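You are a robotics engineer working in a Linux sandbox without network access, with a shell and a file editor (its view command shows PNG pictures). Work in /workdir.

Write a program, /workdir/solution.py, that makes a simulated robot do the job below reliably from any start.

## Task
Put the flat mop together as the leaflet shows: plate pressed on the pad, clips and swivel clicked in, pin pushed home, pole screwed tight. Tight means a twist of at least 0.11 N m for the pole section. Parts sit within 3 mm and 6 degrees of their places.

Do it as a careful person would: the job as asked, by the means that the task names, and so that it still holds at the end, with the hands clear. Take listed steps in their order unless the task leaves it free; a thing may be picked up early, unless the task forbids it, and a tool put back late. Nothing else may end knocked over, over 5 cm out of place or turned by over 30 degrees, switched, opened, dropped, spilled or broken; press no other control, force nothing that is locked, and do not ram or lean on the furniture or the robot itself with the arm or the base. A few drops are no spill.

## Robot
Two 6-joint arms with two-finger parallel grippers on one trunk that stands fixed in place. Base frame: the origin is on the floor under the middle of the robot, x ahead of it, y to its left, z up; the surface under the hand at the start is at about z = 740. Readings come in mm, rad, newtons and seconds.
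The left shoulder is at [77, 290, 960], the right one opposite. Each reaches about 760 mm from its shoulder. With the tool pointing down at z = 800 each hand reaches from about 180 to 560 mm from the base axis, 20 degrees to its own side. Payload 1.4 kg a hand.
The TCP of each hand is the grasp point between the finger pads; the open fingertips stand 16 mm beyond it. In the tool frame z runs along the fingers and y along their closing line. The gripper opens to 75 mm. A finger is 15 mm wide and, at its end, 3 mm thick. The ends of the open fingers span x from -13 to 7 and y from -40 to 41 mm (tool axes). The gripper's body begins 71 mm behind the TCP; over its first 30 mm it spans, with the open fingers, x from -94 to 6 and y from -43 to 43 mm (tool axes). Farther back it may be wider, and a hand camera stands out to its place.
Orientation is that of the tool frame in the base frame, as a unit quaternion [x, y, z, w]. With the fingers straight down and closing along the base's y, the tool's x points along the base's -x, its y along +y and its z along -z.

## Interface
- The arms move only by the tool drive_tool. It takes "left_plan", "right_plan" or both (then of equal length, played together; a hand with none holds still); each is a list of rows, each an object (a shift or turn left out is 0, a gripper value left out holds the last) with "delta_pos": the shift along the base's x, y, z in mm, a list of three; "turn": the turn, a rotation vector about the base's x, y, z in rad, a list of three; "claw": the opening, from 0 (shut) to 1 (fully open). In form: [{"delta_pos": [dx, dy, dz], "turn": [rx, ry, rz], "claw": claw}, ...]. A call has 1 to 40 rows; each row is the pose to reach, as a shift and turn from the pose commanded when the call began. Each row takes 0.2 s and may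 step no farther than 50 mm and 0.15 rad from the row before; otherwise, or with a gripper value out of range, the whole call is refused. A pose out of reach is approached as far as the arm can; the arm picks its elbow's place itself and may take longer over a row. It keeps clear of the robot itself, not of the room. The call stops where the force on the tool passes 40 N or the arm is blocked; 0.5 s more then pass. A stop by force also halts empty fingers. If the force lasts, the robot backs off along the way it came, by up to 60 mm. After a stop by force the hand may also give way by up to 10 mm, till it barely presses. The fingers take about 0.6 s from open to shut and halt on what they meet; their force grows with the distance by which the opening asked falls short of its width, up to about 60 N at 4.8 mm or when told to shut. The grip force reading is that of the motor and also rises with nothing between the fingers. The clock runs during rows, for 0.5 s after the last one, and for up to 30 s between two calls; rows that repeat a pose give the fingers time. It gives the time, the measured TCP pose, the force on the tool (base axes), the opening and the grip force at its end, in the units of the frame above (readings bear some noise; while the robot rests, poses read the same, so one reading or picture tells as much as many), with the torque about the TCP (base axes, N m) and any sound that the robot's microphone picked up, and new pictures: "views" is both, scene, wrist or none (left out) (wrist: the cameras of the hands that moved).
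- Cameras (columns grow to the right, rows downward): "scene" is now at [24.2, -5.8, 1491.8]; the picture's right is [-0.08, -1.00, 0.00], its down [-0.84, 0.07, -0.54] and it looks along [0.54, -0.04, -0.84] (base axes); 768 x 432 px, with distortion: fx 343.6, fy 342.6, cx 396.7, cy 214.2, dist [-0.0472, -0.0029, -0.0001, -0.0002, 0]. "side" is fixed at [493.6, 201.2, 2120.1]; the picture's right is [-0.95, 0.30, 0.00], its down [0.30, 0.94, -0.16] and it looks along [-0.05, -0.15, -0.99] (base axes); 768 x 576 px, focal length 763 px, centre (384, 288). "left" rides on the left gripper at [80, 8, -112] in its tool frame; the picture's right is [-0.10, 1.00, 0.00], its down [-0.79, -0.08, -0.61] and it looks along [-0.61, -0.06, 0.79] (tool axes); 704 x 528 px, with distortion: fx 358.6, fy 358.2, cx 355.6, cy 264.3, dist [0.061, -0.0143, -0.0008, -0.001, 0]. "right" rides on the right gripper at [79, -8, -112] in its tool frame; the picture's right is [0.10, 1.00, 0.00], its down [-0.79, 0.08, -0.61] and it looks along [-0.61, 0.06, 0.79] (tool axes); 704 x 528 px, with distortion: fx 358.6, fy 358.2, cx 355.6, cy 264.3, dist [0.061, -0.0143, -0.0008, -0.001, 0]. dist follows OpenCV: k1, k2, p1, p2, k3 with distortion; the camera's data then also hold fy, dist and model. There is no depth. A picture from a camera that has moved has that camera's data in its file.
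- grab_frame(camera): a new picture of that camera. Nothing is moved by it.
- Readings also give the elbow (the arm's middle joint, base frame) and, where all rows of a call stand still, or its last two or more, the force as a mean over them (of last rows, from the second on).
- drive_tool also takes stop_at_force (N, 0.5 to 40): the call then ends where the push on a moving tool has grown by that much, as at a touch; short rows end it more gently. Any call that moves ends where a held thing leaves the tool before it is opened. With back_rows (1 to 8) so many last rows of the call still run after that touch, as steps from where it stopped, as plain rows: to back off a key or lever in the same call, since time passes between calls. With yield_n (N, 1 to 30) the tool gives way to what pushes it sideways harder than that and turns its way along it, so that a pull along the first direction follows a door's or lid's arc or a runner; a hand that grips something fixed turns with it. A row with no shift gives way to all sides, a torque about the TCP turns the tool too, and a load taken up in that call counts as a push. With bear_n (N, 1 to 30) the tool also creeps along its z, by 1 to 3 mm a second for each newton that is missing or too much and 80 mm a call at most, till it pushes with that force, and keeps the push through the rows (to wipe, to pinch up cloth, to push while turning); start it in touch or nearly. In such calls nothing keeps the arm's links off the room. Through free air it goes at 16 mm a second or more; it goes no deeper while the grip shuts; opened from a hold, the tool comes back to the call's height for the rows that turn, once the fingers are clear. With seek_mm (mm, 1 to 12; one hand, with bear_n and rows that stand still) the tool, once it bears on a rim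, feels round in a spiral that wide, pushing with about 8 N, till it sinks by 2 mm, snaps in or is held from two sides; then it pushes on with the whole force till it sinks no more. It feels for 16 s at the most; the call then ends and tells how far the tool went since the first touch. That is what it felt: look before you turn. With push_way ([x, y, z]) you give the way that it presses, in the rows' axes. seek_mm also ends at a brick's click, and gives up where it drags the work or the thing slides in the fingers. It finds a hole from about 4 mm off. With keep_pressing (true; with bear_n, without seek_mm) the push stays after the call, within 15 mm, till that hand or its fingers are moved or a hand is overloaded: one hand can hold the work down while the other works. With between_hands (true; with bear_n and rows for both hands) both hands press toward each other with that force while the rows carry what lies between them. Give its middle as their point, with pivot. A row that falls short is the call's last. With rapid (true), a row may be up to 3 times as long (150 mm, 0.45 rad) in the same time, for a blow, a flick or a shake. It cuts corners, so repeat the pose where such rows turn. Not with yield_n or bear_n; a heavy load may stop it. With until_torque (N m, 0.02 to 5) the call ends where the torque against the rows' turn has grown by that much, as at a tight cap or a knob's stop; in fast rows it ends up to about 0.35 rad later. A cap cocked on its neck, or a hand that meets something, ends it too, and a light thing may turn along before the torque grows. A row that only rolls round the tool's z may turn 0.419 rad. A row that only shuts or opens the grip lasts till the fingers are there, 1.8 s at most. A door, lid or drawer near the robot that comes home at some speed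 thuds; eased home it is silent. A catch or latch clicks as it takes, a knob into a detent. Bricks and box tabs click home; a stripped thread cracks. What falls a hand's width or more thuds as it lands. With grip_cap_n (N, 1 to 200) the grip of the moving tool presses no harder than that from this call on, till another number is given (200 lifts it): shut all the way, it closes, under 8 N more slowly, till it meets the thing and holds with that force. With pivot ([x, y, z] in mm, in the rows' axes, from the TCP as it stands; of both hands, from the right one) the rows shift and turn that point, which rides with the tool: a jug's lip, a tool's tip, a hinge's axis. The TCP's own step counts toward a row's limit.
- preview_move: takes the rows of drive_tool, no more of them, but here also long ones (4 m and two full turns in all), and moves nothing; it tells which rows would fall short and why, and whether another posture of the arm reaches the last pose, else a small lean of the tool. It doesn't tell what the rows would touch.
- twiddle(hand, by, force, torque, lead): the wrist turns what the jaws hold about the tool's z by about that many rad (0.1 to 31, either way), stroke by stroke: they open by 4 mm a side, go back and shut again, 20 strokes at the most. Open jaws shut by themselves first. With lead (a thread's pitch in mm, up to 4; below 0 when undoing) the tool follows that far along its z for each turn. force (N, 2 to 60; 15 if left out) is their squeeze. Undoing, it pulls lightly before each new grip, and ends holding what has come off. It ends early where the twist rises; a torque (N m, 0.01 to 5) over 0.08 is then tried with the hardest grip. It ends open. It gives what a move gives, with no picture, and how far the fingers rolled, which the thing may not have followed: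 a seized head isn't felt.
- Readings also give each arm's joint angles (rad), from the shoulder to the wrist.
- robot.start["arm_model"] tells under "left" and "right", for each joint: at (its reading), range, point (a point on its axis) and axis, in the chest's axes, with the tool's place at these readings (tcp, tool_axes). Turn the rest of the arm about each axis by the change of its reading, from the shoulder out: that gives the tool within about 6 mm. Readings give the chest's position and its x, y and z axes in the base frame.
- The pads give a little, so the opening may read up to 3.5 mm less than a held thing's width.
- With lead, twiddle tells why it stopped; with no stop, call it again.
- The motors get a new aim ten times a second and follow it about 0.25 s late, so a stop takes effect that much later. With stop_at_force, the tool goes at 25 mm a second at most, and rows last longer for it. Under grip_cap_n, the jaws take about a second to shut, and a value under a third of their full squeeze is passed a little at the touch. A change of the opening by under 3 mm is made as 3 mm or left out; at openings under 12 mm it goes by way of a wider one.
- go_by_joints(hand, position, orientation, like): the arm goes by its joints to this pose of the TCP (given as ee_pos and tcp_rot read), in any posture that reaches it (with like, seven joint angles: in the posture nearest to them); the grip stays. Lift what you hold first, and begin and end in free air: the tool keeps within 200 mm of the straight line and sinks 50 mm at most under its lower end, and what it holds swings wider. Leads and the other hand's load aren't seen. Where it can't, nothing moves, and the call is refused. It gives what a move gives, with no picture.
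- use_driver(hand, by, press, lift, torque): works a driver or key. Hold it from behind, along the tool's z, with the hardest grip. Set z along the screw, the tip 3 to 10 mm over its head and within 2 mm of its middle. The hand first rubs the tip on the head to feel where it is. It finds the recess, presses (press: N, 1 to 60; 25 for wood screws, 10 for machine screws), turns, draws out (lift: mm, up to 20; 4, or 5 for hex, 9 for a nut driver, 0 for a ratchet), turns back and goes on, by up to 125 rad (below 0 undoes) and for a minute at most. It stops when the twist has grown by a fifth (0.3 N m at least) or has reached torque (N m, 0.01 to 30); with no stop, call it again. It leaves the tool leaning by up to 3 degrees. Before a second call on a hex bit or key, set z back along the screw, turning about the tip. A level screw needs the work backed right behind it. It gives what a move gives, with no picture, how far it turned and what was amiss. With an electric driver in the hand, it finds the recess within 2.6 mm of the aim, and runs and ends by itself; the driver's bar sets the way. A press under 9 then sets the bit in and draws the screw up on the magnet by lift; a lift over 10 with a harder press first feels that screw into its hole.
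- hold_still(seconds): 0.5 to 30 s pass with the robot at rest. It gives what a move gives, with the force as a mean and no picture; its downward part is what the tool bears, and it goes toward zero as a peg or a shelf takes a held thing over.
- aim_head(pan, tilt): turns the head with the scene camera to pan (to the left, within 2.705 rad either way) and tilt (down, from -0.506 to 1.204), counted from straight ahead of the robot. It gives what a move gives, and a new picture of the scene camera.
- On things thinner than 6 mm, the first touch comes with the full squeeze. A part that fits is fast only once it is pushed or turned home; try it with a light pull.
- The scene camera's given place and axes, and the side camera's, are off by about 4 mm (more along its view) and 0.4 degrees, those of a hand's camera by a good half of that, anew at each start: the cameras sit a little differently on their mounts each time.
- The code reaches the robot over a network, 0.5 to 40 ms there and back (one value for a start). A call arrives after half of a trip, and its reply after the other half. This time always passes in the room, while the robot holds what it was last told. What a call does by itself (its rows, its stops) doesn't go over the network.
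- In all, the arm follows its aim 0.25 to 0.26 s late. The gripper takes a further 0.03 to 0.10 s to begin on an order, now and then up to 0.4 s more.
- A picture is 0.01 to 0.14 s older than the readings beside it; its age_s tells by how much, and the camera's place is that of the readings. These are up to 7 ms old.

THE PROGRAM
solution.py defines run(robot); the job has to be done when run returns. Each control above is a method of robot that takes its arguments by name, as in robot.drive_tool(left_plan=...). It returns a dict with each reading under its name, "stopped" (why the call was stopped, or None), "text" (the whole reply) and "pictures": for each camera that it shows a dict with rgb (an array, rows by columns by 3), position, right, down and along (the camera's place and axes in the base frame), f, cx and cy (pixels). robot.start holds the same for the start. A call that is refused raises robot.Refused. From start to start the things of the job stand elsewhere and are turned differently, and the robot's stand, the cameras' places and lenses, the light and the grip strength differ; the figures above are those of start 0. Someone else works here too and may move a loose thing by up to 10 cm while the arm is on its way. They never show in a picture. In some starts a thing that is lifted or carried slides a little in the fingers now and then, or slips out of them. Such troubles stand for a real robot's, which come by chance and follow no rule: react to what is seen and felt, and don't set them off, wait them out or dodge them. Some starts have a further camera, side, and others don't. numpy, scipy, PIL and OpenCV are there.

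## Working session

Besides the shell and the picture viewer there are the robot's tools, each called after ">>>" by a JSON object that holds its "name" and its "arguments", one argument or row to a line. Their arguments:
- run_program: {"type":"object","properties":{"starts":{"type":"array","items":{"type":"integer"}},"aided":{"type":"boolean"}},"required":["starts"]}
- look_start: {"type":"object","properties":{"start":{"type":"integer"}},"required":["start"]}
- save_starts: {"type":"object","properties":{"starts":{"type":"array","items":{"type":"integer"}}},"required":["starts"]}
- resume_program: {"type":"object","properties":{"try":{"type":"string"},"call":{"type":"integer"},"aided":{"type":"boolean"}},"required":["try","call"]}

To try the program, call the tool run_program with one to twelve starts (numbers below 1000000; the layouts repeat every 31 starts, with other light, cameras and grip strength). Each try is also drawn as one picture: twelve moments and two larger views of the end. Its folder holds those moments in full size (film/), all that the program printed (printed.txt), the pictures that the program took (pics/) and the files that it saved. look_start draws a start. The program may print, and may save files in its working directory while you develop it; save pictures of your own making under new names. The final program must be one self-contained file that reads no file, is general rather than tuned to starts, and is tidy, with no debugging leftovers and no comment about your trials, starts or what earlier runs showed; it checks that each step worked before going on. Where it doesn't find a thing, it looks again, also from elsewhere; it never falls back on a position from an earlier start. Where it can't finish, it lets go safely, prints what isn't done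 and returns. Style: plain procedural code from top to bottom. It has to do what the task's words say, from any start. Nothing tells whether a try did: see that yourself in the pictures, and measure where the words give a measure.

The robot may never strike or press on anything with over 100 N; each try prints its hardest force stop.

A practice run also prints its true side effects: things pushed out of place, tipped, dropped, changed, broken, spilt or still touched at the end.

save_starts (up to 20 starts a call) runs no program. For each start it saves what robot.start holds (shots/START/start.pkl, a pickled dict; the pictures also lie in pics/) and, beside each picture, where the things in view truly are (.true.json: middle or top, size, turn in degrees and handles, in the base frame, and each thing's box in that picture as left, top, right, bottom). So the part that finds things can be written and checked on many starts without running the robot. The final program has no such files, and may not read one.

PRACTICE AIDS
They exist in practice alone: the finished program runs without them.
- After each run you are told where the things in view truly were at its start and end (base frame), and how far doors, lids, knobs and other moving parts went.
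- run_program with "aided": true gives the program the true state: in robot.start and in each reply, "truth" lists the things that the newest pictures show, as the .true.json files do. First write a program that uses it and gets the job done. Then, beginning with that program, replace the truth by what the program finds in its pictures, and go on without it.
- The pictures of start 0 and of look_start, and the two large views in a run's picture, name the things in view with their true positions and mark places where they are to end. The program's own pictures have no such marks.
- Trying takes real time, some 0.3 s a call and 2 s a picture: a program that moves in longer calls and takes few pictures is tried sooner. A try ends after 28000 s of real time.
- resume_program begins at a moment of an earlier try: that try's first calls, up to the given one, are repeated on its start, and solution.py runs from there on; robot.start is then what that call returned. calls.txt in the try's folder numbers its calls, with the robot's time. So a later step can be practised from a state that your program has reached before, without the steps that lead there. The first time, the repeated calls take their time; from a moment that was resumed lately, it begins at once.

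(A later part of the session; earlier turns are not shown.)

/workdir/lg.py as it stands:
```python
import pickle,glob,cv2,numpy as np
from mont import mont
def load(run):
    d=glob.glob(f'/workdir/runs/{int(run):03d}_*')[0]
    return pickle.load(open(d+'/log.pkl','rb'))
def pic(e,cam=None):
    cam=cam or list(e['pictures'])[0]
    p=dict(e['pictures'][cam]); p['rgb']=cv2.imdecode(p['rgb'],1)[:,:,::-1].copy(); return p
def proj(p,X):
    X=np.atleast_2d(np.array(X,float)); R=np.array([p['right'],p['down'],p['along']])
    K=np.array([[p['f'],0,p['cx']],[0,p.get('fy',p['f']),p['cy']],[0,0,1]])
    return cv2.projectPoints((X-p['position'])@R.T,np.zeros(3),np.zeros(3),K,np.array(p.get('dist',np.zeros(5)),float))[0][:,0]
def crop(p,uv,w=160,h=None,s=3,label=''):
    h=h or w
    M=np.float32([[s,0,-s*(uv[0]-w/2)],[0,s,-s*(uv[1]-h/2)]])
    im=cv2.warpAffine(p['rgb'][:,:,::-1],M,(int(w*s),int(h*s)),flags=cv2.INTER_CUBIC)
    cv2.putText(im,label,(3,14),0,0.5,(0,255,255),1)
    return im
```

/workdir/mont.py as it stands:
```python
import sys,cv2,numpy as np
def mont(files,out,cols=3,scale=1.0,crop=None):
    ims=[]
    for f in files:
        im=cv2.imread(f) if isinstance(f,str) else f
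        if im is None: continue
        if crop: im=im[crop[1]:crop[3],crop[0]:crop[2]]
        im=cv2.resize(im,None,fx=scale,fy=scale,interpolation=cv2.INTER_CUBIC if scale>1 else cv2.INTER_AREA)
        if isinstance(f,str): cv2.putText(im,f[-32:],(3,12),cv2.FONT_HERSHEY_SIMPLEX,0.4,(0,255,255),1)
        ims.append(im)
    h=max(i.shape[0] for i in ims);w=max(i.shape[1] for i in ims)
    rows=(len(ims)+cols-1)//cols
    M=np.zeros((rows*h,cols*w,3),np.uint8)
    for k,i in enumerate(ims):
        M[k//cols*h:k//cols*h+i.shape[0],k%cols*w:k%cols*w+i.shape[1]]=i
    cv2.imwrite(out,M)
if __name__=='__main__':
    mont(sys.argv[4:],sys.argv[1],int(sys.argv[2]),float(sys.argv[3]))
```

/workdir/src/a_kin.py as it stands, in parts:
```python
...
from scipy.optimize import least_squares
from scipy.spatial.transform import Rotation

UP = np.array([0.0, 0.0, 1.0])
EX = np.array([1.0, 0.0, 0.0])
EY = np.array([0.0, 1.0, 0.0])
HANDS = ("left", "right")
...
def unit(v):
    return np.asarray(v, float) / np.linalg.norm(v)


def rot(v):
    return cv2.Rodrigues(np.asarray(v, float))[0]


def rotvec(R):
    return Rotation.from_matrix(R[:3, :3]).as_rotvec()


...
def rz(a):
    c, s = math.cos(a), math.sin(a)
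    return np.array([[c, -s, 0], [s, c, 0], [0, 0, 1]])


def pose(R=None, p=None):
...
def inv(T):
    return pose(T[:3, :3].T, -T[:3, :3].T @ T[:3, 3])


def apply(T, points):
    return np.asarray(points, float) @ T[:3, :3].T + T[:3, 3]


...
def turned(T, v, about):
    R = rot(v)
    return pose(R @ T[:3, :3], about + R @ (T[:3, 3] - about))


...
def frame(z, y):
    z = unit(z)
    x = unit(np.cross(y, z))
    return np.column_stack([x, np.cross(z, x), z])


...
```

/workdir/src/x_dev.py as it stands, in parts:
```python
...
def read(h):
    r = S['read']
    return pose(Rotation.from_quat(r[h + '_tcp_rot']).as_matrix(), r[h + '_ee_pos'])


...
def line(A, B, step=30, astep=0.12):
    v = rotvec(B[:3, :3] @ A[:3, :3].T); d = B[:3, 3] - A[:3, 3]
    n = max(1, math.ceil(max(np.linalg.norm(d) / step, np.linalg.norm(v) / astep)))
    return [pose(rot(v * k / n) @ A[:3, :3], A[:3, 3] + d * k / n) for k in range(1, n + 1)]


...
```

>>> {"name": "run_program", "arguments": {
  "starts": [21],
  "aided": true
}}

```text
start 21: the program ran to its end; ended at 175 s after 112 calls; force stops 0; side effects: none; picture: runs/006_start21/film.png
truly, at the start (base frame, mm): mop pad middle [478.0, -74.0, 744.0], turned -91.0 degrees; mop plate middle [324.0, 5.0, 752.0], turned -87.0 degrees; pole socket middle [397.0, -360.0, 782.0], turned -36.0 degrees; hinge pin middle [313.0, -362.0, 748.0], turned -118.0 degrees; end clip middle [449.0, 140.0, 751.0], turned 103.0 degrees; end clip middle [304.0, 349.0, 751.0], turned -71.0 degrees; swivel fork middle [553.0, 162.0, 753.0], turned -157.0 degrees; pole section middle [525.0, -404.0, 885.0], turned -76.0 degrees; mop parts holder middle [515.0, -365.0, 758.0], turned -76.0 degrees; mop leaflet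 middle [732.0, -14.0, 873.0], turned -98.0 degrees
truly, at the end (base frame, mm): mop pad middle [478.0, -74.0, 744.0], turned -91.0 degrees; mop plate middle [324.0, 5.0, 752.0], turned -87.0 degrees; pole socket middle [397.0, -360.0, 782.0], turned -36.0 degrees; hinge pin middle [313.0, -362.0, 748.0], turned -118.0 degrees; end clip middle [449.0, 140.0, 751.0], turned 103.0 degrees; end clip middle [304.0, 349.0, 751.0], turned -71.0 degrees; swivel fork middle [553.0, 162.0, 753.0], turned -157.0 degrees; pole section middle [525.0, -404.0, 885.0], turned -76.0 degrees; mop parts holder middle [515.0, -365.0, 758.0], turned -76.0 degrees; mop leaflet middle [732.0, -14.0, 873.0], turned -98.0 degrees
 right at [351.7 -32.1 842.3] off [-1.68 -0.15 -2.63] [-0.32  0.81 -0.41] F [2.4, 0.4, -0.4] M [0.02, 0.01, -0.06] open 75.0 0.0 
[70] view t=122.2 right at [369.9 -82.8 852.9] off [ 2.45 -0.73  1.99] [ 0.03 -0.99  0.44] F [-0.2, 0.0, 1.3] M [-0.05, -0.05, -0.01] open 75.0 0.0 
[72] view t=124.0 right at [312.9 -45.9 847.4] off [-0.18 -0.42 -2.05] [-0.18  0.33  0.27] F [1.1, 1.3, 0.2] M [-0.01, 0.03, 0.03] open 75.0 0.1 
[74] view t=125.7 right at [362.5 -46.7 897.8] off [-2.68  1.79  3.67] [ 0.92 -0.48  0.72] F [-1.6, -1.1, 0.3] M [0.02, -0.02, 0.03] open 75.0 0.1 
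[76] view t=127.3 right at [333.5 -41.6 909.9] off [-0.98  0.35 -2.3 ] [0.01 0.35 0.22] F [0.9, 0.0, -0.6] M [0.03, 0.0, -0.01] open 75.0 0.0 
[78] view t=130.6 right at [297.3 -13.9 978.7] off [-2.58 -1.34  1.85] [ 0.54  0.29 -0.4 ] F [-0.1, -0.5, -0.3] M [0.0, -0.01, -0.01] open 75.0 0.0 
[80] view t=133.6 right at [349.9 -55.4 971.1] off [-0.74  0.54 -2.44] [-0.62  0.12 -0.09] F [1.2, 1.2, 0.5] M [-0.01, -0.03, -0.03] open 75.0 0.1 
[82] view t=140.8 right at [364.6 -43.1 903.7] off [-3.58  0.03  0.67] [-0.3  -0.29  0.41] F [-1.8, -1.1, 0.2] M [-0.01, -0.03, 0.02] open 75.0 0.0 
[84] view t=142.7 right at [ 295.3 -131.4  931.1] off [-1.8   1.33 -2.41] [-0.8   0.48 -0.14] F [2.0, 0.0, -0.3] M [-0.06, 0.0, 0.03] open 75.0 0.1 
views 20
[92] grip t=158.5 right at [337.5 -90.7 853.9] off [-2.5 -0.7  3.9] [0.57 0.23 0.  ] F [-1.5, -1.7, -0.4] M [0.03, 0.02, -0.01] open 75.0 0.2 
[96] grip t=162.7 right at [339.2 -92.1 847.5] off [-0.8 -2.1 -2.5] [-0.41  0.57 -0.49] F [0.0, 0.4, -0.4] M [0.0, 0.02, 0.02] open 75.0 0.0 
[100] grip t=165.1 right at [339.1 -91.6 847.5] off [-0.9 -1.6 -2.5] [-0.32  0.49 -0.16] F [0.1, 0.9, -0.2] M [0.01, 0.0, 0.02] open 0.0 37.3 
[104] grip t=167.9 right at [340.4 -91.1 848.2] off [ 0.4 -1.1 -1.8] [-0.21  0.09 -0.65] F [0.7, 0.3, 0.3] M [0.02, -0.04, 0.0] open 0.0 37.8 
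[106] grip t=169.7 right at [338.9 -92.3 848.3] off [-1.1 -2.3 -1.7] [-0.55  0.47 -0.54] F [0.8, 1.2, -0.2] M [0.02, -0.04, -0.03] open 15.0 0.1 
[108] grip t=171.5 right at [339.3 -91.8 848.4] off [-0.7 -1.8 -1.6] [-0.34  0.39 -0.54] F [1.1, 0.0, -0.3] M [0.01, 0.0, 0.02] open 26.0 0.1 
[110] grip t=173.2 right at [339.8 -91.2 848.3] off [-0.2 -1.2 -1.7] [-0.06  0.15 -0.54] F [1.6, 0.7, -0.3] M [0.01, 0.06, -0.03] open 37.0 0.1 
[112] grip t=175.0 right at [339.  -91.8 848.2] off [-1.  -1.8 -1.8] [-0.34  0.39 -0.39] F [-0.1, 0.7, -0.6] M [-0.02, 0.03, 0.02] open 56.0 0.2 
real time 115.21478748321533
```

```bash
cd /workdir; d=$(ls -d runs/* | tail -1); echo $d; grep -v '] view' $d/printed.txt | cut -c1-200
```

```text
runs/006_start21
[1]  t=3.9 left at [170.8 522.1 989.5] off [ 0.8  2.1 -0.5] [-0.02  0.26 -0.23] F [0.6, 1.5, 0.8] M [-0.02, 0.0, 0.03] open 75.0 0.1 
[2]  t=7.0 right at [ 173.7 -527.   988.9] off [ 3.7 -7.  -1.1] [0.08 0.35 0.07] F [1.1, -1.5, 0.1] M [-0.04, -0.01, -0.03] open 75.0 0.1 
views 20
views 20
[92] grip t=158.5 right at [337.5 -90.7 853.9] off [-2.5 -0.7  3.9] [0.57 0.23 0.  ] F [-1.5, -1.7, -0.4] M [0.03, 0.02, -0.01] open 75.0 0.2 
[96] grip t=162.7 right at [339.2 -92.1 847.5] off [-0.8 -2.1 -2.5] [-0.41  0.57 -0.49] F [0.0, 0.4, -0.4] M [0.0, 0.02, 0.02] open 75.0 0.0 
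[100] grip t=165.1 right at [339.1 -91.6 847.5] off [-0.9 -1.6 -2.5] [-0.32  0.49 -0.16] F [0.1, 0.9, -0.2] M [0.01, 0.0, 0.02] open 0.0 37.3 
[104] grip t=167.9 right at [340.4 -91.1 848.2] off [ 0.4 -1.1 -1.8] [-0.21  0.09 -0.65] F [0.7, 0.3, 0.3] M [0.02, -0.04, 0.0] open 0.0 37.8 
[106] grip t=169.7 right at [338.9 -92.3 848.3] off [-1.1 -2.3 -1.7] [-0.55  0.47 -0.54] F [0.8, 1.2, -0.2] M [0.02, -0.04, -0.03] open 15.0 0.1 
[108] grip t=171.5 right at [339.3 -91.8 848.4] off [-0.7 -1.8 -1.6] [-0.34  0.39 -0.54] F [1.1, 0.0, -0.3] M [0.01, 0.0, 0.02] open 26.0 0.1 
[110] grip t=173.2 right at [339.8 -91.2 848.3] off [-0.2 -1.2 -1.7] [-0.06  0.15 -0.54] F [1.6, 0.7, -0.3] M [0.01, 0.06, -0.03] open 37.0 0.1 
[112] grip t=175.0 right at [339.  -91.8 848.2] off [-1.  -1.8 -1.8] [-0.34  0.39 -0.39] F [-0.1, 0.7, -0.6] M [-0.02, 0.03, 0.02] open 56.0 0.2 
real time 115.21478748321533
```

```bash
cd /workdir; python3 - <<'E'
from lg import *
L=load(6)
ims=[pic(L[i])['rgb'][:,:,::-1] for i in (94,98,102)]
ims+=[crop(pic(L[i]),(430,250),352,264,2) for i in (91,95,99)]
mont(ims,'v/a.png',3,0.75)
ims=[pic(L[i])['rgb'][:,:,::-1] for i in (90,104,106,108,110,112)]
mont(ims,'v/b.png',3,0.7)
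print([(i,list(e['pictures'])) for i,e in enumerate(L) if i>86 and e['pictures']])
E
```

```text
[(90, ['left']), (91, ['scene']), (92, ['right']), (94, ['left']), (95, ['scene']), (96, ['right']), (98, ['left']), (99, ['scene']), (100, ['right']), (102, ['left']), (103, ['scene']), (104, ['right']), (106, ['right']), (108, ['right']), (110, ['right']), (112, ['right'])]
```

View /workdir/v/a.png

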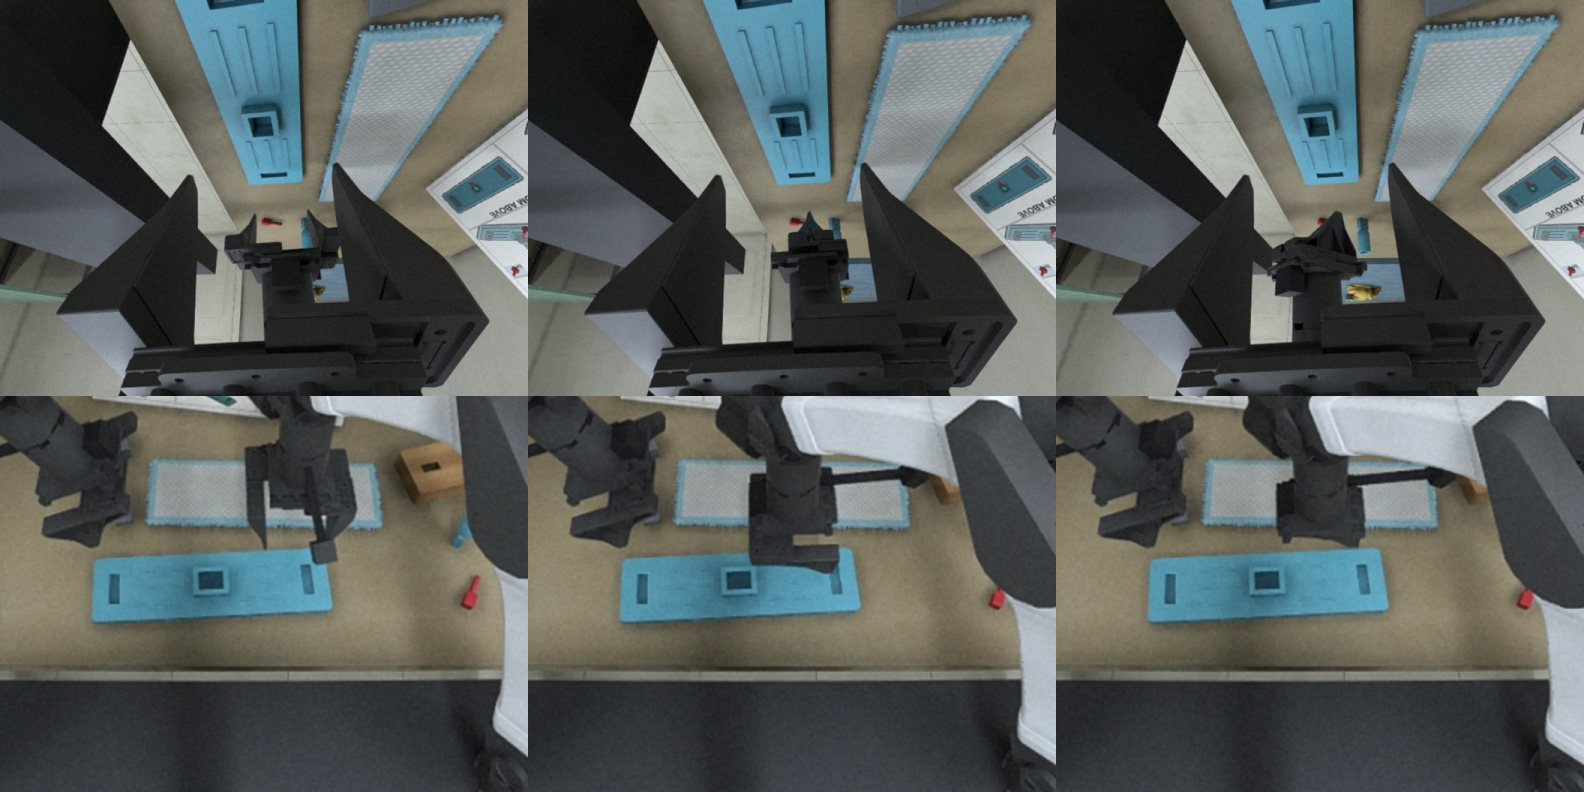

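View /workdir/v/b.png

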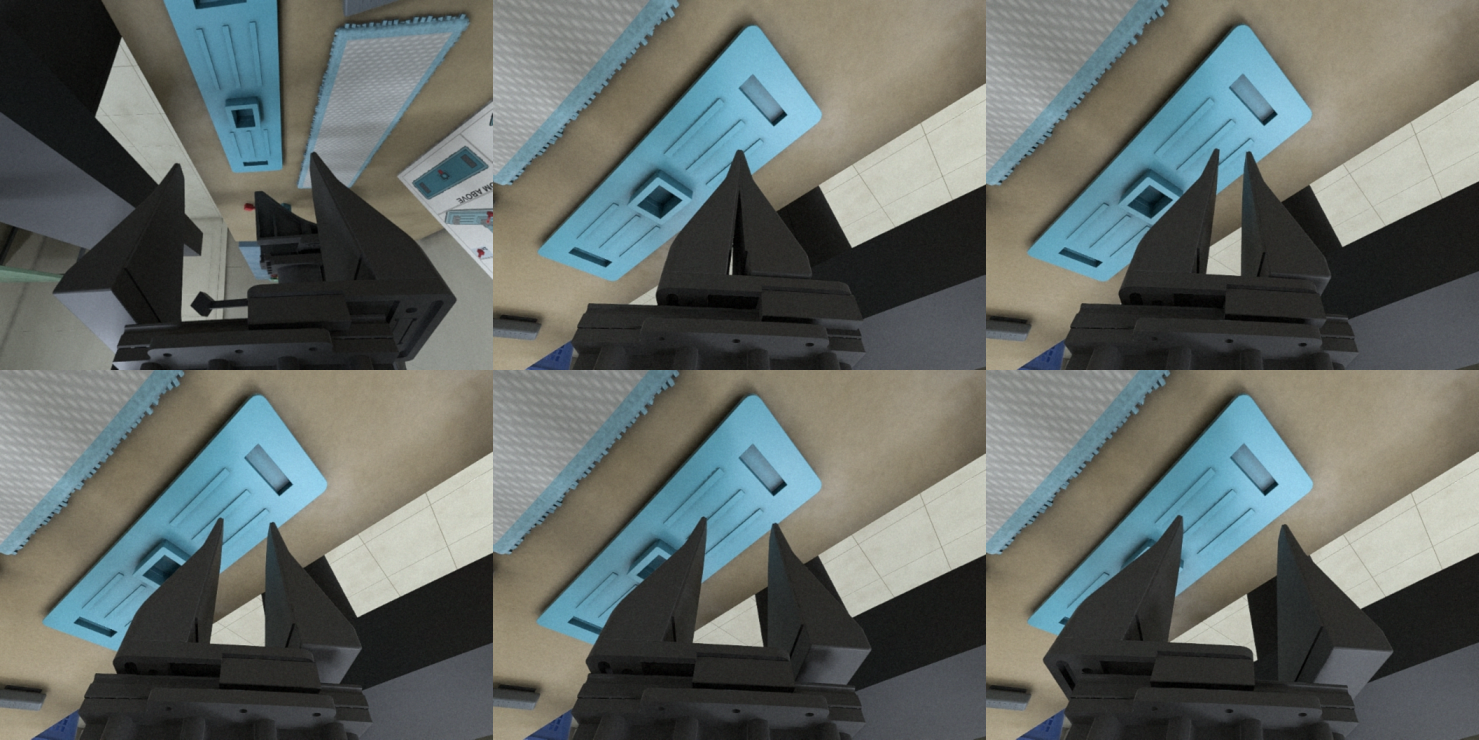

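```bash
cd /workdir; python3 - <<'E'
from lg import *
import pickle
np.set_printoptions(precision=1,suppress=True)
p=pickle.load(open('shots/12/start.pkl','rb'))['pictures']['right']
p=pickle.load(open('shots/0/start.pkl','rb'))['pictures']['left']
K=np.array([[p['f'],0,p['cx']],[0,p['fy'],p['cy']],[0,0,1]])
uv=np.float64([[27,165],[351,66],[375,168],[94,243]])
X=np.float64([[-165,47.5,10],[165,47.5,10],[165,-47.5,10],[-165,-47.5,10]])
ok,r,t=cv2.solvePnP(X,uv,K,p['dist'])
out=[]
for z in (10,24):
    gx,gy=np.meshgrid(np.arange(-175,175,0.25),np.arange(55,-55,-0.25))
    m=cv2.projectPoints(np.stack([gx.ravel(),gy.ravel(),gx.ravel()*0+z],1),r,t,K,p['dist'])[0].reshape(*gx.shape,2).astype(np.float32)
    im=cv2.remap(p['rgb'][:,:,::-1],m[...,0],m[...,1],cv2.INTER_CUBIC)
    for x in range(-170,171,10): cv2.line(im,((x+175)*4,215),((x+175)*4,225 if x%50 else 240),(0,0,255))
    for y in range(-50,51,10):
        for x in (0,135): cv2.line(im,((x+175)*4-5,(55-y)*4),((x+175)*4+5,(55-y)*4),(0,0,255))
    out.append(im)
cv2.imwrite('v/a.png',np.vstack(out))
E
```

```text
(no output)
```

View /workdir/v/a.png

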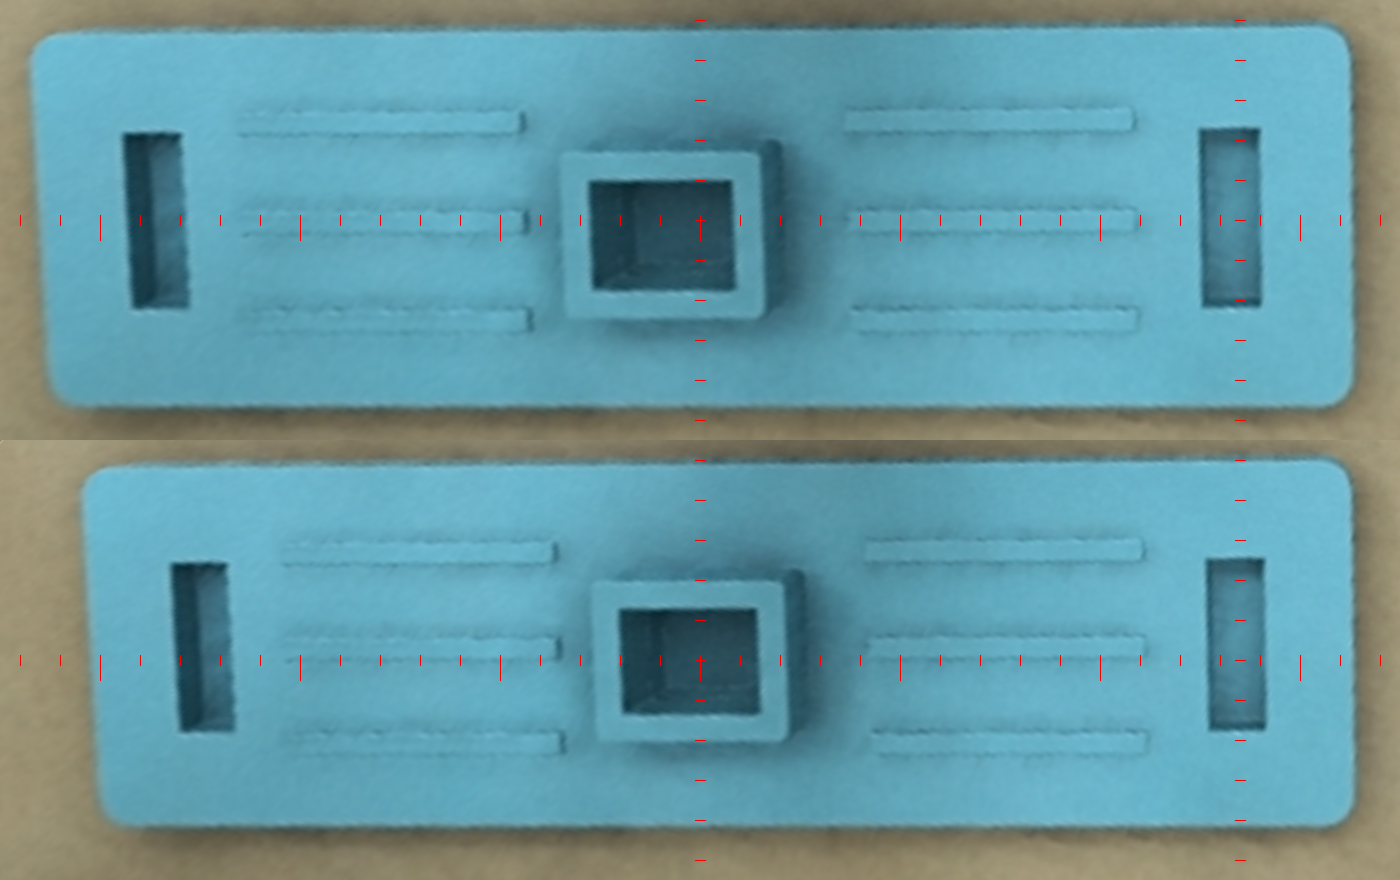

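```bash
cd /workdir; cat > src/b_shapes.py <<'E'


# ---------------------------------------------------------------- shapes
# A shape is a set of convex solids and of edge samples. An edge sample has a core point, a tangent,
# a rounding radius, the normals of its two faces and a kind.

OUTLINE, BARREL, RIM = 0, 1, 2


def hull(points):
    h = ConvexHull(np.asarray(points, float))
    return {"points": h.points[h.vertices], "planes": np.unique(h.equations.round(4), axis=0)}


def block(low, high):
    return hull([(x, y, z) for x in (low[0], high[0]) for y in (low[1], high[1]) for z in (low[2], high[2])])


def samples(a, b, gap):
    a, b = np.asarray(a, float), np.asarray(b, float)
    n = max(1, round(np.linalg.norm(b - a) / gap))
    return a + (b - a) * (0.5 + np.arange(n)[:, None]) / n


def edge(a, b, n1, n2, radius, kind, gap):
    t = unit(np.subtract(b, a))
    return [np.r_[p, t, n1, n2, radius, kind] for p in samples(a, b, gap)]


def box(low, high, bevel=0.0, corner=0.0, gap=2.0):
    """A box with rounded edges; `corner` leaves the rounded upright corners of a slab out."""
    low, high, E = np.array(low, float), np.array(high, float), np.eye(3)
    edges = []
    for k in range(2 if corner else 3):
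        i, j = (k + 1) % 3, (k + 2) % 3
        for si in (-1, 1):
            for sj in (-1, 1):
                a, b = low + max(bevel, corner) + 0.5, high - max(bevel, corner) - 0.5
                a[i] = b[i] = high[i] - bevel if si > 0 else low[i] + bevel
                a[j] = b[j] = high[j] - bevel if sj > 0 else low[j] + bevel
                edges += edge(a, b, si * E[i], sj * E[j], bevel, OUTLINE, gap)
    return edges, [block(low + 0.3 * bevel, high - 0.3 * bevel)]


def rim(centre, half_x, half_y, inward, gap=2.0):
    """The edges of a level rectangle where a bright top face ends and something darker begins."""
    edges = []
    for n, t, d, w in ((EX, EY, half_x, half_y), (EY, EX, half_y, half_x)):
        for s in (-1, 1):
            c = np.asarray(centre, float) + s * d * n
            edges += edge(c - (w - 1.2) * t, c + (w - 1.2) * t, UP, -s * n if inward else s * n, 0, RIM, gap)
    return edges, []


def ring(centre, axis, radius, kind, count, bevel=0.0):
    F = frame(axis, (0.6, 0.64, 0.48))
    edges = []
    for a in np.arange(count) * 2 * math.pi / count:
        out = F @ (math.cos(a), math.sin(a), 0)
        p = np.asarray(centre, float) + (radius - bevel) * out - bevel * F[:, 2]
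        edges.append(np.r_[p, np.cross(F[:, 2], out), F[:, 2], -out if kind == RIM else out, bevel, kind])
    return edges, []


def cylinder(a, b, radius, ends=(1, 1), bevel=0.5, gap=2.0):
    a, b = np.array(a, float), np.array(b, float)
    t = unit(b - a)
    edges = [e for s in (1, -1) for e in edge((a + t, b - t)[::s][0], (a + t, b - t)[::s][1], t, t, radius, BARREL, gap)]
    for c, n, wanted in ((a, -t, ends[0]), (b, t, ends[1])):
        if wanted:
            edges += ring(c, n, radius, OUTLINE, 32, bevel)[0]
    F = frame(t, (0.6, 0.64, 0.48))
    round_ = [F @ (math.cos(k * math.pi / 8), math.sin(k * math.pi / 8), 0) * radius for k in range(16)]
    return edges, [hull([c + o for c in (a, b) for o in round_])]


def shape(colour, *pieces):
    E = np.array([e for p in pieces for e in p[0]])
    return {"colour": colour, "solids": [s for p in pieces for s in p[1]], "core": E[:, :3], "tangent": E[:, 3:6],
            "n1": E[:, 6:9], "n2": E[:, 9:12], "radius": E[:, 12], "kind": E[:, 13]}
E
cat > src/d_vision.py <<'E'


# ---------------------------------------------------------------- pictures and edge fitting


def camera_pose(picture):
    U, _, V = np.linalg.svd(np.column_stack([picture["right"], picture["down"], picture["along"]]))
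    return pose(U @ V, picture["position"])


def make_view(picture):
    rgb = picture["rgb"].astype(np.float32)
    return {"rgb": rgb, "T": camera_pose(picture), "f": np.array([picture["f"], picture.get("fy", picture["f"])]),
            "c": np.array([picture["cx"], picture["cy"]]), "dist": np.array(picture.get("dist", np.zeros(5)), float),
            "free": np.ones(rgb.shape[:2], np.uint8)}


def project(view, points):
    X = apply(inv(view["T"]), points)
    z = np.maximum(X[:, 2], 1.0)
    x, y = np.clip(X[:, 0] / z, -1.8, 1.8), np.clip(X[:, 1] / z, -1.8, 1.8)
    k1, k2, p1, p2, _ = view["dist"]
    r2 = np.minimum(x * x + y * y, 2.5)
    g = 1 + r2 * (k1 + k2 * r2)
    return np.column_stack([x * g + 2 * p1 * x * y + p2 * (r2 + 2 * x * x),
                            y * g + 2 * p2 * x * y + p1 * (r2 + 2 * y * y)]) * view["f"] + view["c"]


def rays(view, uv):
    K = np.array([[view["f"][0], 0, view["c"][0]], [0, view["f"][1], view["c"][1]], [0, 0, 1]])
    n = cv2.undistortPoints(np.asarray(uv, float).reshape(-1, 1, 2), K, view["dist"])[:, 0]
    return np.column_stack([n, np.ones(len(n))]) @ view["T"][:3, :3].T


def on_level(view, uv, z):
    d = rays(view, uv)
    return view["T"][:3, 3] + d * ((z - view["T"][2, 3]) / np.minimum(d[:, 2], -0.02))[:, None]


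def crosses(solids, eye, points, grow, far):
    """Which of the rays from the eye through the points meet a solid before `far` (1 at the point)."""
    hit = np.zeros(len(points), bool)
    for s in solids:
        N = s["planes"][:, :3]
        rate = (points - eye) @ N.T
        rate[np.abs(rate) < 1e-9] = 1e-9
        t = -(N @ eye + s["planes"][:, 3] - grow) / rate
        enter = np.where(rate < 0, t, 0).max(1)
        hit |= enter < np.minimum(np.where(rate > 0, t, np.inf).min(1), far)
    return hit


def visible_edges(view, form, T, others=()):
    """The edge samples of a shape that a view can show: points, pixels, outward pixel normals, kinds."""
    eye = apply(inv(T), view["T"][:3, 3])
    kind, sight = form["kind"], eye - form["core"]
    sight /= np.linalg.norm(sight, axis=1)[:, None]
    f1, f2 = (sight * form["n1"]).sum(1), (sight * form["n2"]).sum(1)
    out = np.cross(form["tangent"], sight)
    length = np.linalg.norm(out, axis=1)
    out /= np.maximum(length, 1e-6)[:, None]
    way = np.where(kind[:, None] == RIM, form["n2"], form["n1"] + form["n2"])
    out[(kind != BARREL) & ((out * way).sum(1) < 0)] *= -1
    keep = (length > 0.2) & np.where(kind == RIM, f1 > 0.2, (kind == BARREL) | (f1 * f2 < 0))
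    index = np.flatnonzero(keep)
    P, out = (form["core"] + out * form["radius"][:, None])[index], out[index]
    ok = ~crosses(form["solids"], eye, P, -0.35, 1.0)
    ok &= (kind[index] == RIM) | ~crosses(form["solids"], eye, P + 1.2 * out, 0.0, 9.0)
    X = apply(T, P)
    for solids, U, grow in others:
        ok &= ~crosses(solids, apply(inv(U), view["T"][:3, 3]), apply(inv(U), X), grow, 1.0)
    uv = project(view, X)
    h, w = view["free"].shape
    ok &= (uv > 4).all(1) & (uv < (w - 5, h - 5)).all(1) & ((X - view["T"][:3, 3]) @ view["T"][:3, 2] > 30)
    ok[ok] = view["free"][uv[ok, 1].round().astype(int), uv[ok, 0].round().astype(int)] > 0
    X, uv, index = X[ok], uv[ok], index[ok]
    t = project(view, X + 0.1 * form["tangent"][index] @ T[:3, :3].T) - uv
    normal = t[:, ::-1] * (1, -1) / np.maximum(np.linalg.norm(t, axis=1), 1e-9)[:, None]
    normal *= np.sign(((project(view, X + 0.1 * out[ok] @ T[:3, :3].T) - uv) * normal).sum(1))[:, None]
    return X, uv, normal, kind[index], index


def tint(rgb):
    """How far a colour leans to blue-green (above 0) or to red (below 0), whatever its brightness."""
    cool = (rgb[..., 1] + rgb[..., 2]) / 2
    return (cool - rgb[..., 0]) / (cool + rgb[..., 0] + 12)


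TINTS = {"teal": (0.17, 1.0), "grey": (-0.02, 0.15), "red": (-1.0, -0.28), "white": (-0.08, 0.06)}


def find_edges(view, colour, uv, normal, kind, reach):
    """For each sample the offset of the best edge along its normal (px), and that edge's quality (0 to 1)."""
    s = np.arange(-reach - 3.0, reach + 3.01, 0.5)
    along = normal[:, ::-1] * (1, -1)
    grid = (uv[:, None] + normal[:, None] * s[None, :, None]).astype(np.float32)
    profile = sum(cv2.remap(view["rgb"], grid + (k * along[:, None]).astype(np.float32), None, cv2.INTER_LINEAR,
                            borderMode=cv2.BORDER_REPLICATE) for k in (-1.5, -0.5, 0.5, 1.5)) / 4
    n = len(s)
    inside, outside = profile[:, 1:n - 9], profile[:, 9:n - 1]
    step = profile[:, 3:n - 7] - profile[:, 7:n - 3]
    level = (inside.mean(2) + outside.mean(2)) / 2 + 15
    low, high = TINTS[colour]
    own = tint(inside)
    belongs = np.exp(-(np.maximum(0, np.maximum(low - own, own - high)) / 0.05) ** 2)
    change = own - tint(outside)
    if colour == "teal":
        change = np.maximum(change, 0)
    hue_step = ((step[..., 1] + step[..., 2]) / 2 - step[..., 0]) / level * np.sign(change)
    outline = np.maximum(hue_step, 0) * np.clip(np.abs(change) / 0.08, 0, 1)
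    response = np.where((kind == RIM)[:, None], np.maximum(step.mean(2) / level, 0), outline)
    mid = response[:, 1:-1]
    peak = (mid >= response[:, :-2]) & (mid > response[:, 2:])
    at = s[6:n - 6]
    strength = mid * belongs[:, 1:-1] * peak
    best = (np.sqrt(strength) * np.exp(-0.7 * (at / reach) ** 2)).argmax(1)
    rows = np.arange(len(uv))
    a, b, c = (response[rows, best + k] for k in range(3))
    offset = at[best] + 0.25 * np.clip((a - c) / np.minimum(a - 2 * b + c, -1e-6), -1, 1)
    return offset, np.clip((strength[rows, best] - 0.035) / 0.07, 0, 1)


def twist(T, T0):
    return np.r_[T[:3, 3] - T0[:3, 3], rotvec(T[:3, :3] @ T0[:3, :3].T)]


def nudged(T, d):
    return pose(rot(d[3:]) @ T[:3, :3], T[:3, 3] + d[:3])


def belief(mm, degrees, R=None):
    """The information matrix for these uncertainties along and about the axes R."""
    W = np.diag(1 / np.r_[np.ones(3) * mm, np.radians(np.ones(3) * degrees)] ** 2)
    B = np.kron(np.eye(2), np.eye(3) if R is None else R)
    return B @ W @ B.T


def edge_jacobian(view, X, normal, origin):
    C = apply(inv(view["T"]), X)
    g = np.column_stack([normal, -(normal * C[:, :2]).sum(1) / C[:, 2]]) * (view["f"][0] / C[:, 2:])
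    g = g @ view["T"][:3, :3].T
    return np.hstack([g, np.cross(X - origin, g)])


def fit(views, form, T0, prior, others=(), reaches=(10, 7, 5, 3, 2, 2), start=None):
    """Fit a shape's pose to the edges in some views. Gives the pose, its score and the pictures' information."""
    T = T0 if start is None else start
    result = {"T": T, "score": 0.0, "count": 0, "info": np.zeros((6, 6))}
    for reach in reaches:
        J, offset, quality = [], [], []
        for view in views:
            X, uv, normal, kind, _ = visible_edges(view, form, T, others)
            if len(X):
                o, w = find_edges(view, form["colour"], uv, normal, kind, reach)
                J.append(edge_jacobian(view, X, normal, T[:3, 3]))
                offset.append(o)
                quality.append(w)
        if sum(map(len, J)) < 8:
            return dict(result, score=0.0, count=0)
        J, offset, quality = np.vstack(J), np.concatenate(offset), np.concatenate(quality)
        away, d = twist(T, T0), np.zeros(6)
        for scale in np.geomspace(0.6 * reach, max(0.5, 0.15 * reach), 5):
            w = quality / (1 + ((offset - J @ d) / scale) ** 2) ** 2
            H = J.T @ (J * w[:, None])
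            trust = 1 / max(1.0, 0.3 * reach) ** 2
            d = np.linalg.solve(H * trust + prior, trust * J.T @ (w * offset) - prior @ away)
        T = nudged(T, d)
        good = quality * np.exp(-0.5 * ((offset - J @ d) / 0.8) ** 2)
        result = {"T": T, "score": good.mean(), "count": good.sum(), "info": H}
    return result
E
sed -i 's/^from scipy.spatial.transform import Rotation/from scipy.spatial import ConvexHull\nfrom scipy.spatial.transform import Rotation/' src/a_kin.py
cat > viz.py <<'E'
def draw(view, items, s=2, centre=None, size=None, label='', found=True):
    h, w = view['free'].shape
    if centre is None: centre, size = (w / 2, h / 2), (w, h)
    o = np.array(centre) - np.array(size) / 2
    M = np.float32([[s, 0, -s * o[0]], [0, s, -s * o[1]]])
    img = view['rgb'].copy(); img[view['free'] == 0, 0] += 30
    im = cv2.warpAffine(np.clip(img[:, :, ::-1], 0, 255).astype(np.uint8), M, (int(size[0] * s), int(size[1] * s)), flags=cv2.INTER_CUBIC)
    for it in items:
        form, T = it[:2]
        X, uv, n, k, _ = visible_edges(view, form, T, it[2] if len(it) > 2 else ())
        if not len(X): continue
        off, q = find_edges(view, form['colour'], uv, n, k, 3)
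        for a, b, c in zip(uv, off, q):
            col = (0, 255, 0) if c > 0.3 and abs(b) < 0.8 else (0, 255, 255) if c > 0.3 else (255, 0, 255)
            cv2.circle(im, tuple(np.round((a - o) * s * 8).astype(int)), 8, col, -1, cv2.LINE_AA, 3)
    cv2.putText(im, label, (3, 14), 0, 0.5, (0, 255, 255), 1)
    return im
E
cat > g1.py <<'E'
from lg import *
for f in ('a_kin','b_shapes','d_vision'): exec(open(f'src/{f}.py').read())
exec(open('viz.py').read())
np.set_printoptions(precision=2,suppress=True,linewidth=170)
def plate_shape(g):
    t,sx,sw,sl,bx,by,px,py,hx,hy,bz=g
    return shape('teal',box((-hx,-hy,0),(hx,hy,t),0.5,8,gap=5),([],[block((-bx,-by,t),(bx,by,bz))]),
        rim((sx,0,t),sw,sl,True),rim((-sx,0,t),sw,sl,True),rim((0,0,bz),px,py,True),rim((0,0,bz),bx,by,False))
G=np.array([10,135,7.5,22.5,24.5,20.5,17.5,13.5,165,47.5,24.])
def handmask(view):
    g=cv2.GaussianBlur(view['rgb'],(0,0),1.5)
    dark=((g.max(2)<95)&(tint(g)<0.1)&(g[...,0]-g[...,2]<16)).astype(np.uint8)
    dark[:195]=0
    dark=cv2.morphologyEx(dark,cv2.MORPH_OPEN,np.ones((3,3)))
    view['free']=1-cv2.dilate(dark,np.ones((9,9)))
def coarse(view,form,T0):
    best=None
    o=view['T'][:3,3]
    for a in (0,-1,1,-2,2):
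        for b in (0,-1,1,-2,2):
            r=fit([view],form,turned(T0,view['T'][:3,:3]@np.array([a,b,0])*0.04,o),belief(25,5),reaches=(14,10,7,5,3,2,2))
            if best is None or r['score']>best['score']: best=r
            if best['score']>0.72: return best
    return best
if __name__=='__main__':
    L=load(6); form=plate_shape(G); T0=pose(rz(math.radians(-87)),(324,5,740))
    out=[];ims=[]
    for i,e in enumerate(L):
        for h in HANDS:
            if h in e['pictures'] and i<89:
                v=make_view(pic(e,h)); handmask(v)
                t=time.time(); r=coarse(v,form,T0); r=fit([v],form,r['T'],belief(25,5),reaches=(3,2,2))
                C=T0@inv(r['T'])@v['T']
                d=twist(C,v['T'])
                print(i,h,round(r['score'],2),round(r['count']),d[:3],np.degrees(d[3:]),round(time.time()-t,2))
                out.append((i,h,r,C))
                if i in(5,9,15,21,60,70): ims.append(draw(v,[(form,r['T'])],1,label=str(i)))
    pickle.dump(out,open('g1.pkl','wb')); mont(ims,'v/a.png',3,0.75)
E
python3 g1.py
```

```text
0 left 0.94 375 [13.34  4.53  0.89] [ 4.22  3.57 -0.81] 0.11
0 right 0.94 288 [14.72 -5.73  3.42] [-0.95  4.52  0.47] 0.13
5 left 0.86 318 [12.24  5.25  0.78] [ 4.04  3.72 -0.51] 0.13
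7 left 0.92 332 [ 8.41 -3.39  0.44] [ 2.98  3.16 -1.46] 0.06
9 left 0.91 316 [12.14  3.68  1.89] [ 4.23  2.72 -0.87] 0.15
11 left 0.88 283 [10.65  2.79  0.74] [ 5.08  1.49 -0.72] 0.33
13 left 0.9 287 [18.57  5.17  4.01] [ 5.58  1.47 -0.6 ] 0.36
15 left 0.91 249 [15.07  1.06  2.25] [ 5.38  0.6  -1.21] 0.36
17 left 0.91 332 [10.22  7.13 -8.15] [ 4.64  2.74 -1.  ] 0.1
19 left 0.93 320 [ 9.09  2.97 -2.97] [ 4.01  2.6  -1.12] 0.11
21 left 0.81 287 [10.47  2.42 -3.72] [ 4.62  1.47 -1.17] 0.22
23 left 0.91 216 [12.31  9.84  3.84] [ 3.8   1.05 -0.82] 0.21
25 left 0.81 283 [7.22 0.35 3.31] [ 3.3   3.   -1.08] 0.17
27 left 0.92 344 [11.56  0.66  0.11] [ 3.55  3.6  -0.78] 0.06
29 left 0.87 288 [10.68  1.93  0.93] [ 3.76  3.17 -0.74] 0.06
31 left 0.9 233 [15.28  5.63  2.71] [ 5.28  0.93 -0.74] 0.39
33 left 0.91 337 [ 8.46 -5.63  2.18] [ 2.3   3.49 -1.54] 0.07
35 left 0.8 276 [10.87  2.61 -6.09] [ 5.07  1.42 -0.49] 0.48
37 left 0.85 249 [ 3.36 -5.88 -6.4 ] [ 1.17  2.75 -0.97] 0.03
39 left 0.89 329 [10.06 -0.85  3.52] [ 3.23  3.75 -0.79] 0.2
41 left 0.89 299 [12.62  9.37 -8.66] [ 4.42  2.29 -0.93] 0.33
43 left 0.8 229 [14.38  4.91 -1.98] [ 5.12  2.62 -0.63] 0.37
46 right 0.92 371 [11.93 -0.03  6.59] [-1.09  3.73  0.27] 0.04
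48 right 0.96 356 [18.75 -3.05 -8.73] [-1.93  4.18  0.2 ] 0.07
50 right 0.96 313 [17.83 -7.89 -4.64] [-3.02  3.48  0.31] 0.34
52 right 0.95 360 [ 0.93 -5.69 -6.74] [-3.66  2.25  0.43] 0.07
54 right 0.95 276 [ 7.21 -5.62 -0.44] [-3.37  2.35  0.31] 0.18
56 right 0.91 311 [ 7.65 -7.12 -5.38] [-4.11  2.33  0.45] 0.25
58 right 0.95 309 [ 3.24 -6.86 -1.78] [-3.85  1.69  0.38] 0.2
60 right 0.88 283 [-0.55 -4.   -0.67] [-3.55  1.89  0.66] 0.12
62 right 0.94 257 [16.88 -5.55  1.21] [-4.57  2.78  0.43] 0.39
64 right 0.95 300 [15.33 -3.95  5.38] [-4.99  3.13  0.62] 0.19
66 right 0.93 292 [11.42 -2.06 -1.27] [-1.01  2.75  0.48] 0.03
68 right 0.82 231 [ 4.44 -6.42  3.79] [-2.98  2.03  0.45] 0.14
70 right 0.87 274 [ 6.64 -0.14  5.06] [-1.76  3.06  0.51] 0.03
72 right 0.8 278 [10.88 -5.61  3.27] [-3.08  4.05  0.12] 0.2
74 right 0.92 330 [10.66 -1.97  3.72] [-2.55  3.11  0.51] 0.08
76 right 0.94 375 [13.63 -4.04  0.59] [-2.79  3.72  0.29] 0.1
78 right 0.96 287 [13.7  -5.34  1.88] [-4.14  2.83  0.31] 0.38
80 right 0.9 312 [ 1.51 -3.82 -6.23] [-4.03  2.01  0.67] 0.12
82 right 0.92 241 [ 9.21 -5.28 -5.98] [-1.82  2.8   0.68] 0.27
84 right 0.96 369 [19.49  0.98  1.04] [-0.88  4.59  0.35] 0.04
```

View /workdir/v/a.png

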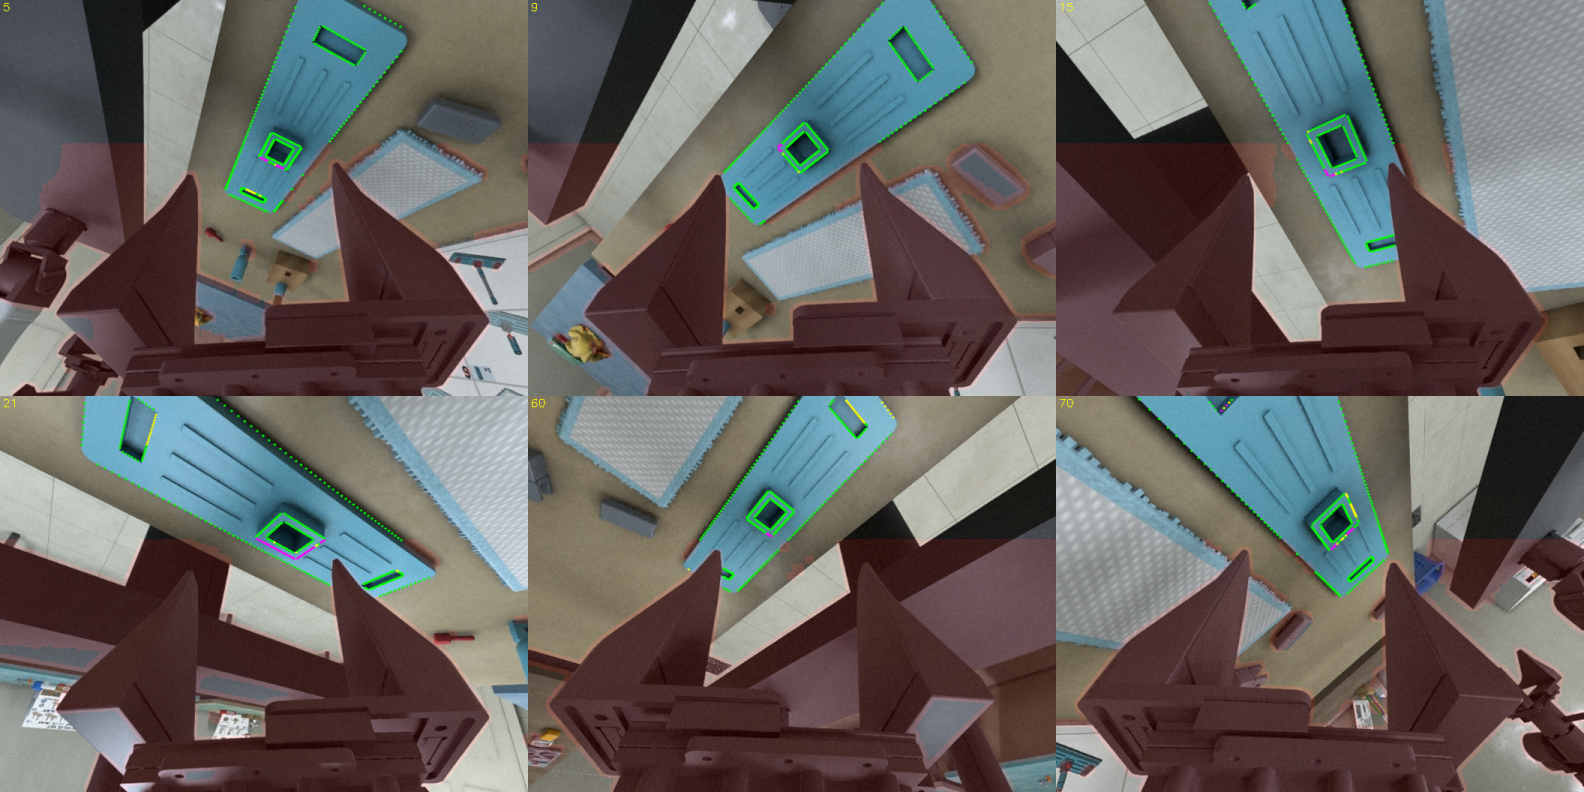

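```bash
cd /workdir; cat > geo.py <<'E'
def refine_geometry(make,G,names,obs,fixed=(),iters=4,sig=1.5):
    """obs: list of [view,T,prior,others]"""
    G=np.array(G,float); G0=G.copy()
    for it in range(iters):
        form=make(G); n=len(G)+2
        forms=[make(G+1e-3*np.eye(len(G))[k]) for k in range(len(G))]
        A=np.zeros((n,n));b=np.zeros(n);sc=[]
        for o in obs:
            v,T,prior,others=o[:4]
            r=fit([v],form,T,prior,others,reaches=(3,2,2)); T=o[1]=r['T']; sc.append(r['score'])
            X,uv,nn,k,idx=visible_edges(v,form,T,others)
            if len(X)<8: continue
            off,q=find_edges(v,form['colour'],uv,nn,k,2.5)
            J=edge_jacobian(v,X,nn,T[:3,3]); K=np.zeros((len(X),n))
            for j,f2 in enumerate(forms):
                if len(f2['core'])!=len(form['core']): continue
                out=J[:,:3]/np.linalg.norm(J[:,:3],axis=1)[:,None]
                d=(f2['core'][idx]-form['core'][idx])@T[:3,:3].T+out*(f2['radius'][idx]-form['radius'][idx])[:,None]
                K[:,j]=(J[:,:3]*d).sum(1)/1e-3
            K[:,-2]=k!=RIM; K[:,-1]=k==RIM
            w=q/(1+(off/0.9)**2)**2
            H=J.T@(J*w[:,None])+prior; C=J.T@(K*w[:,None])
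            A+=K.T@(K*w[:,None])-C.T@np.linalg.solve(H,C); b+=K.T@(w*off)-C.T@np.linalg.solve(H,J.T@(w*off))
        P=np.eye(n)/sig**2
        for k,nm in enumerate(names+['ob','rb']):
            if nm in fixed: P[k,k]=1e8
        d=np.linalg.solve(A+P,b-P@np.r_[G-G0,0,0]); G+=d[:-2]
    s=np.sqrt(np.diag(np.linalg.inv(A+P)))
    print(' '.join(f'{a}={g:.2f}±{e:.2f}' for a,g,e in zip(names+['ob','rb'],np.r_[G,d[-2:]],s)),'score',np.mean(sc).round(3),np.min(sc).round(2))
    return G
E
cat > g2.py <<'E'
exec(open('g1.py').read().split("if __name__")[0]); exec(open('geo.py').read())
L=load(6); out=pickle.load(open('g1.pkl','rb'));obs=[]
for i,h,r,C in out:
    v=make_view(pic(L[i],h)); handmask(v); obs.append([v,r['T'],belief(25,5),()])
names='t sx sw sl bx by px py hx hy bz'.split()
G1=refine_geometry(plate_shape,G,names,obs,fixed=('hx','bz'))
G1=refine_geometry(plate_shape,G,names,obs,fixed=('hx','bz','ob','rb'))
form=plate_shape(G1);res=[]
for (i,h,_,_),o in zip(out,obs):
    r=fit([o[0]],form,o[1],belief(50,10),reaches=(3,2,2))
    res.append((h,np.delete(L[max(i-1,0)][h+'_joint angles'],2),L[max(i-1,0)],o[0]['T'],r))
pickle.dump(res,open('g2.pkl','wb'))
print(np.sqrt(np.diag(np.linalg.inv(res[5][4]['info']))))
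E
python3 g2.py
```

```text
t=11.14±0.08 sx=135.04±0.06 sw=7.64±0.03 sl=22.53±0.05 bx=24.15±0.05 by=20.18±0.04 px=17.54±0.05 py=13.50±0.04 hx=165.00±0.00 hy=47.35±0.05 bz=24.00±0.00 ob=0.14±0.08 rb=0.16±0.04 score 0.925 0.84
t=11.16±0.08 sx=134.94±0.03 sw=7.52±0.02 sl=22.37±0.03 bx=24.28±0.03 by=20.31±0.02 px=17.39±0.03 py=13.36±0.02 hx=165.00±0.00 hy=47.45±0.02 bz=24.00±0.00 ob=0.00±0.00 rb=0.00±0.00 score 0.94 0.86
[0.14 0.19 0.32 0.   0.01 0.  ]
```

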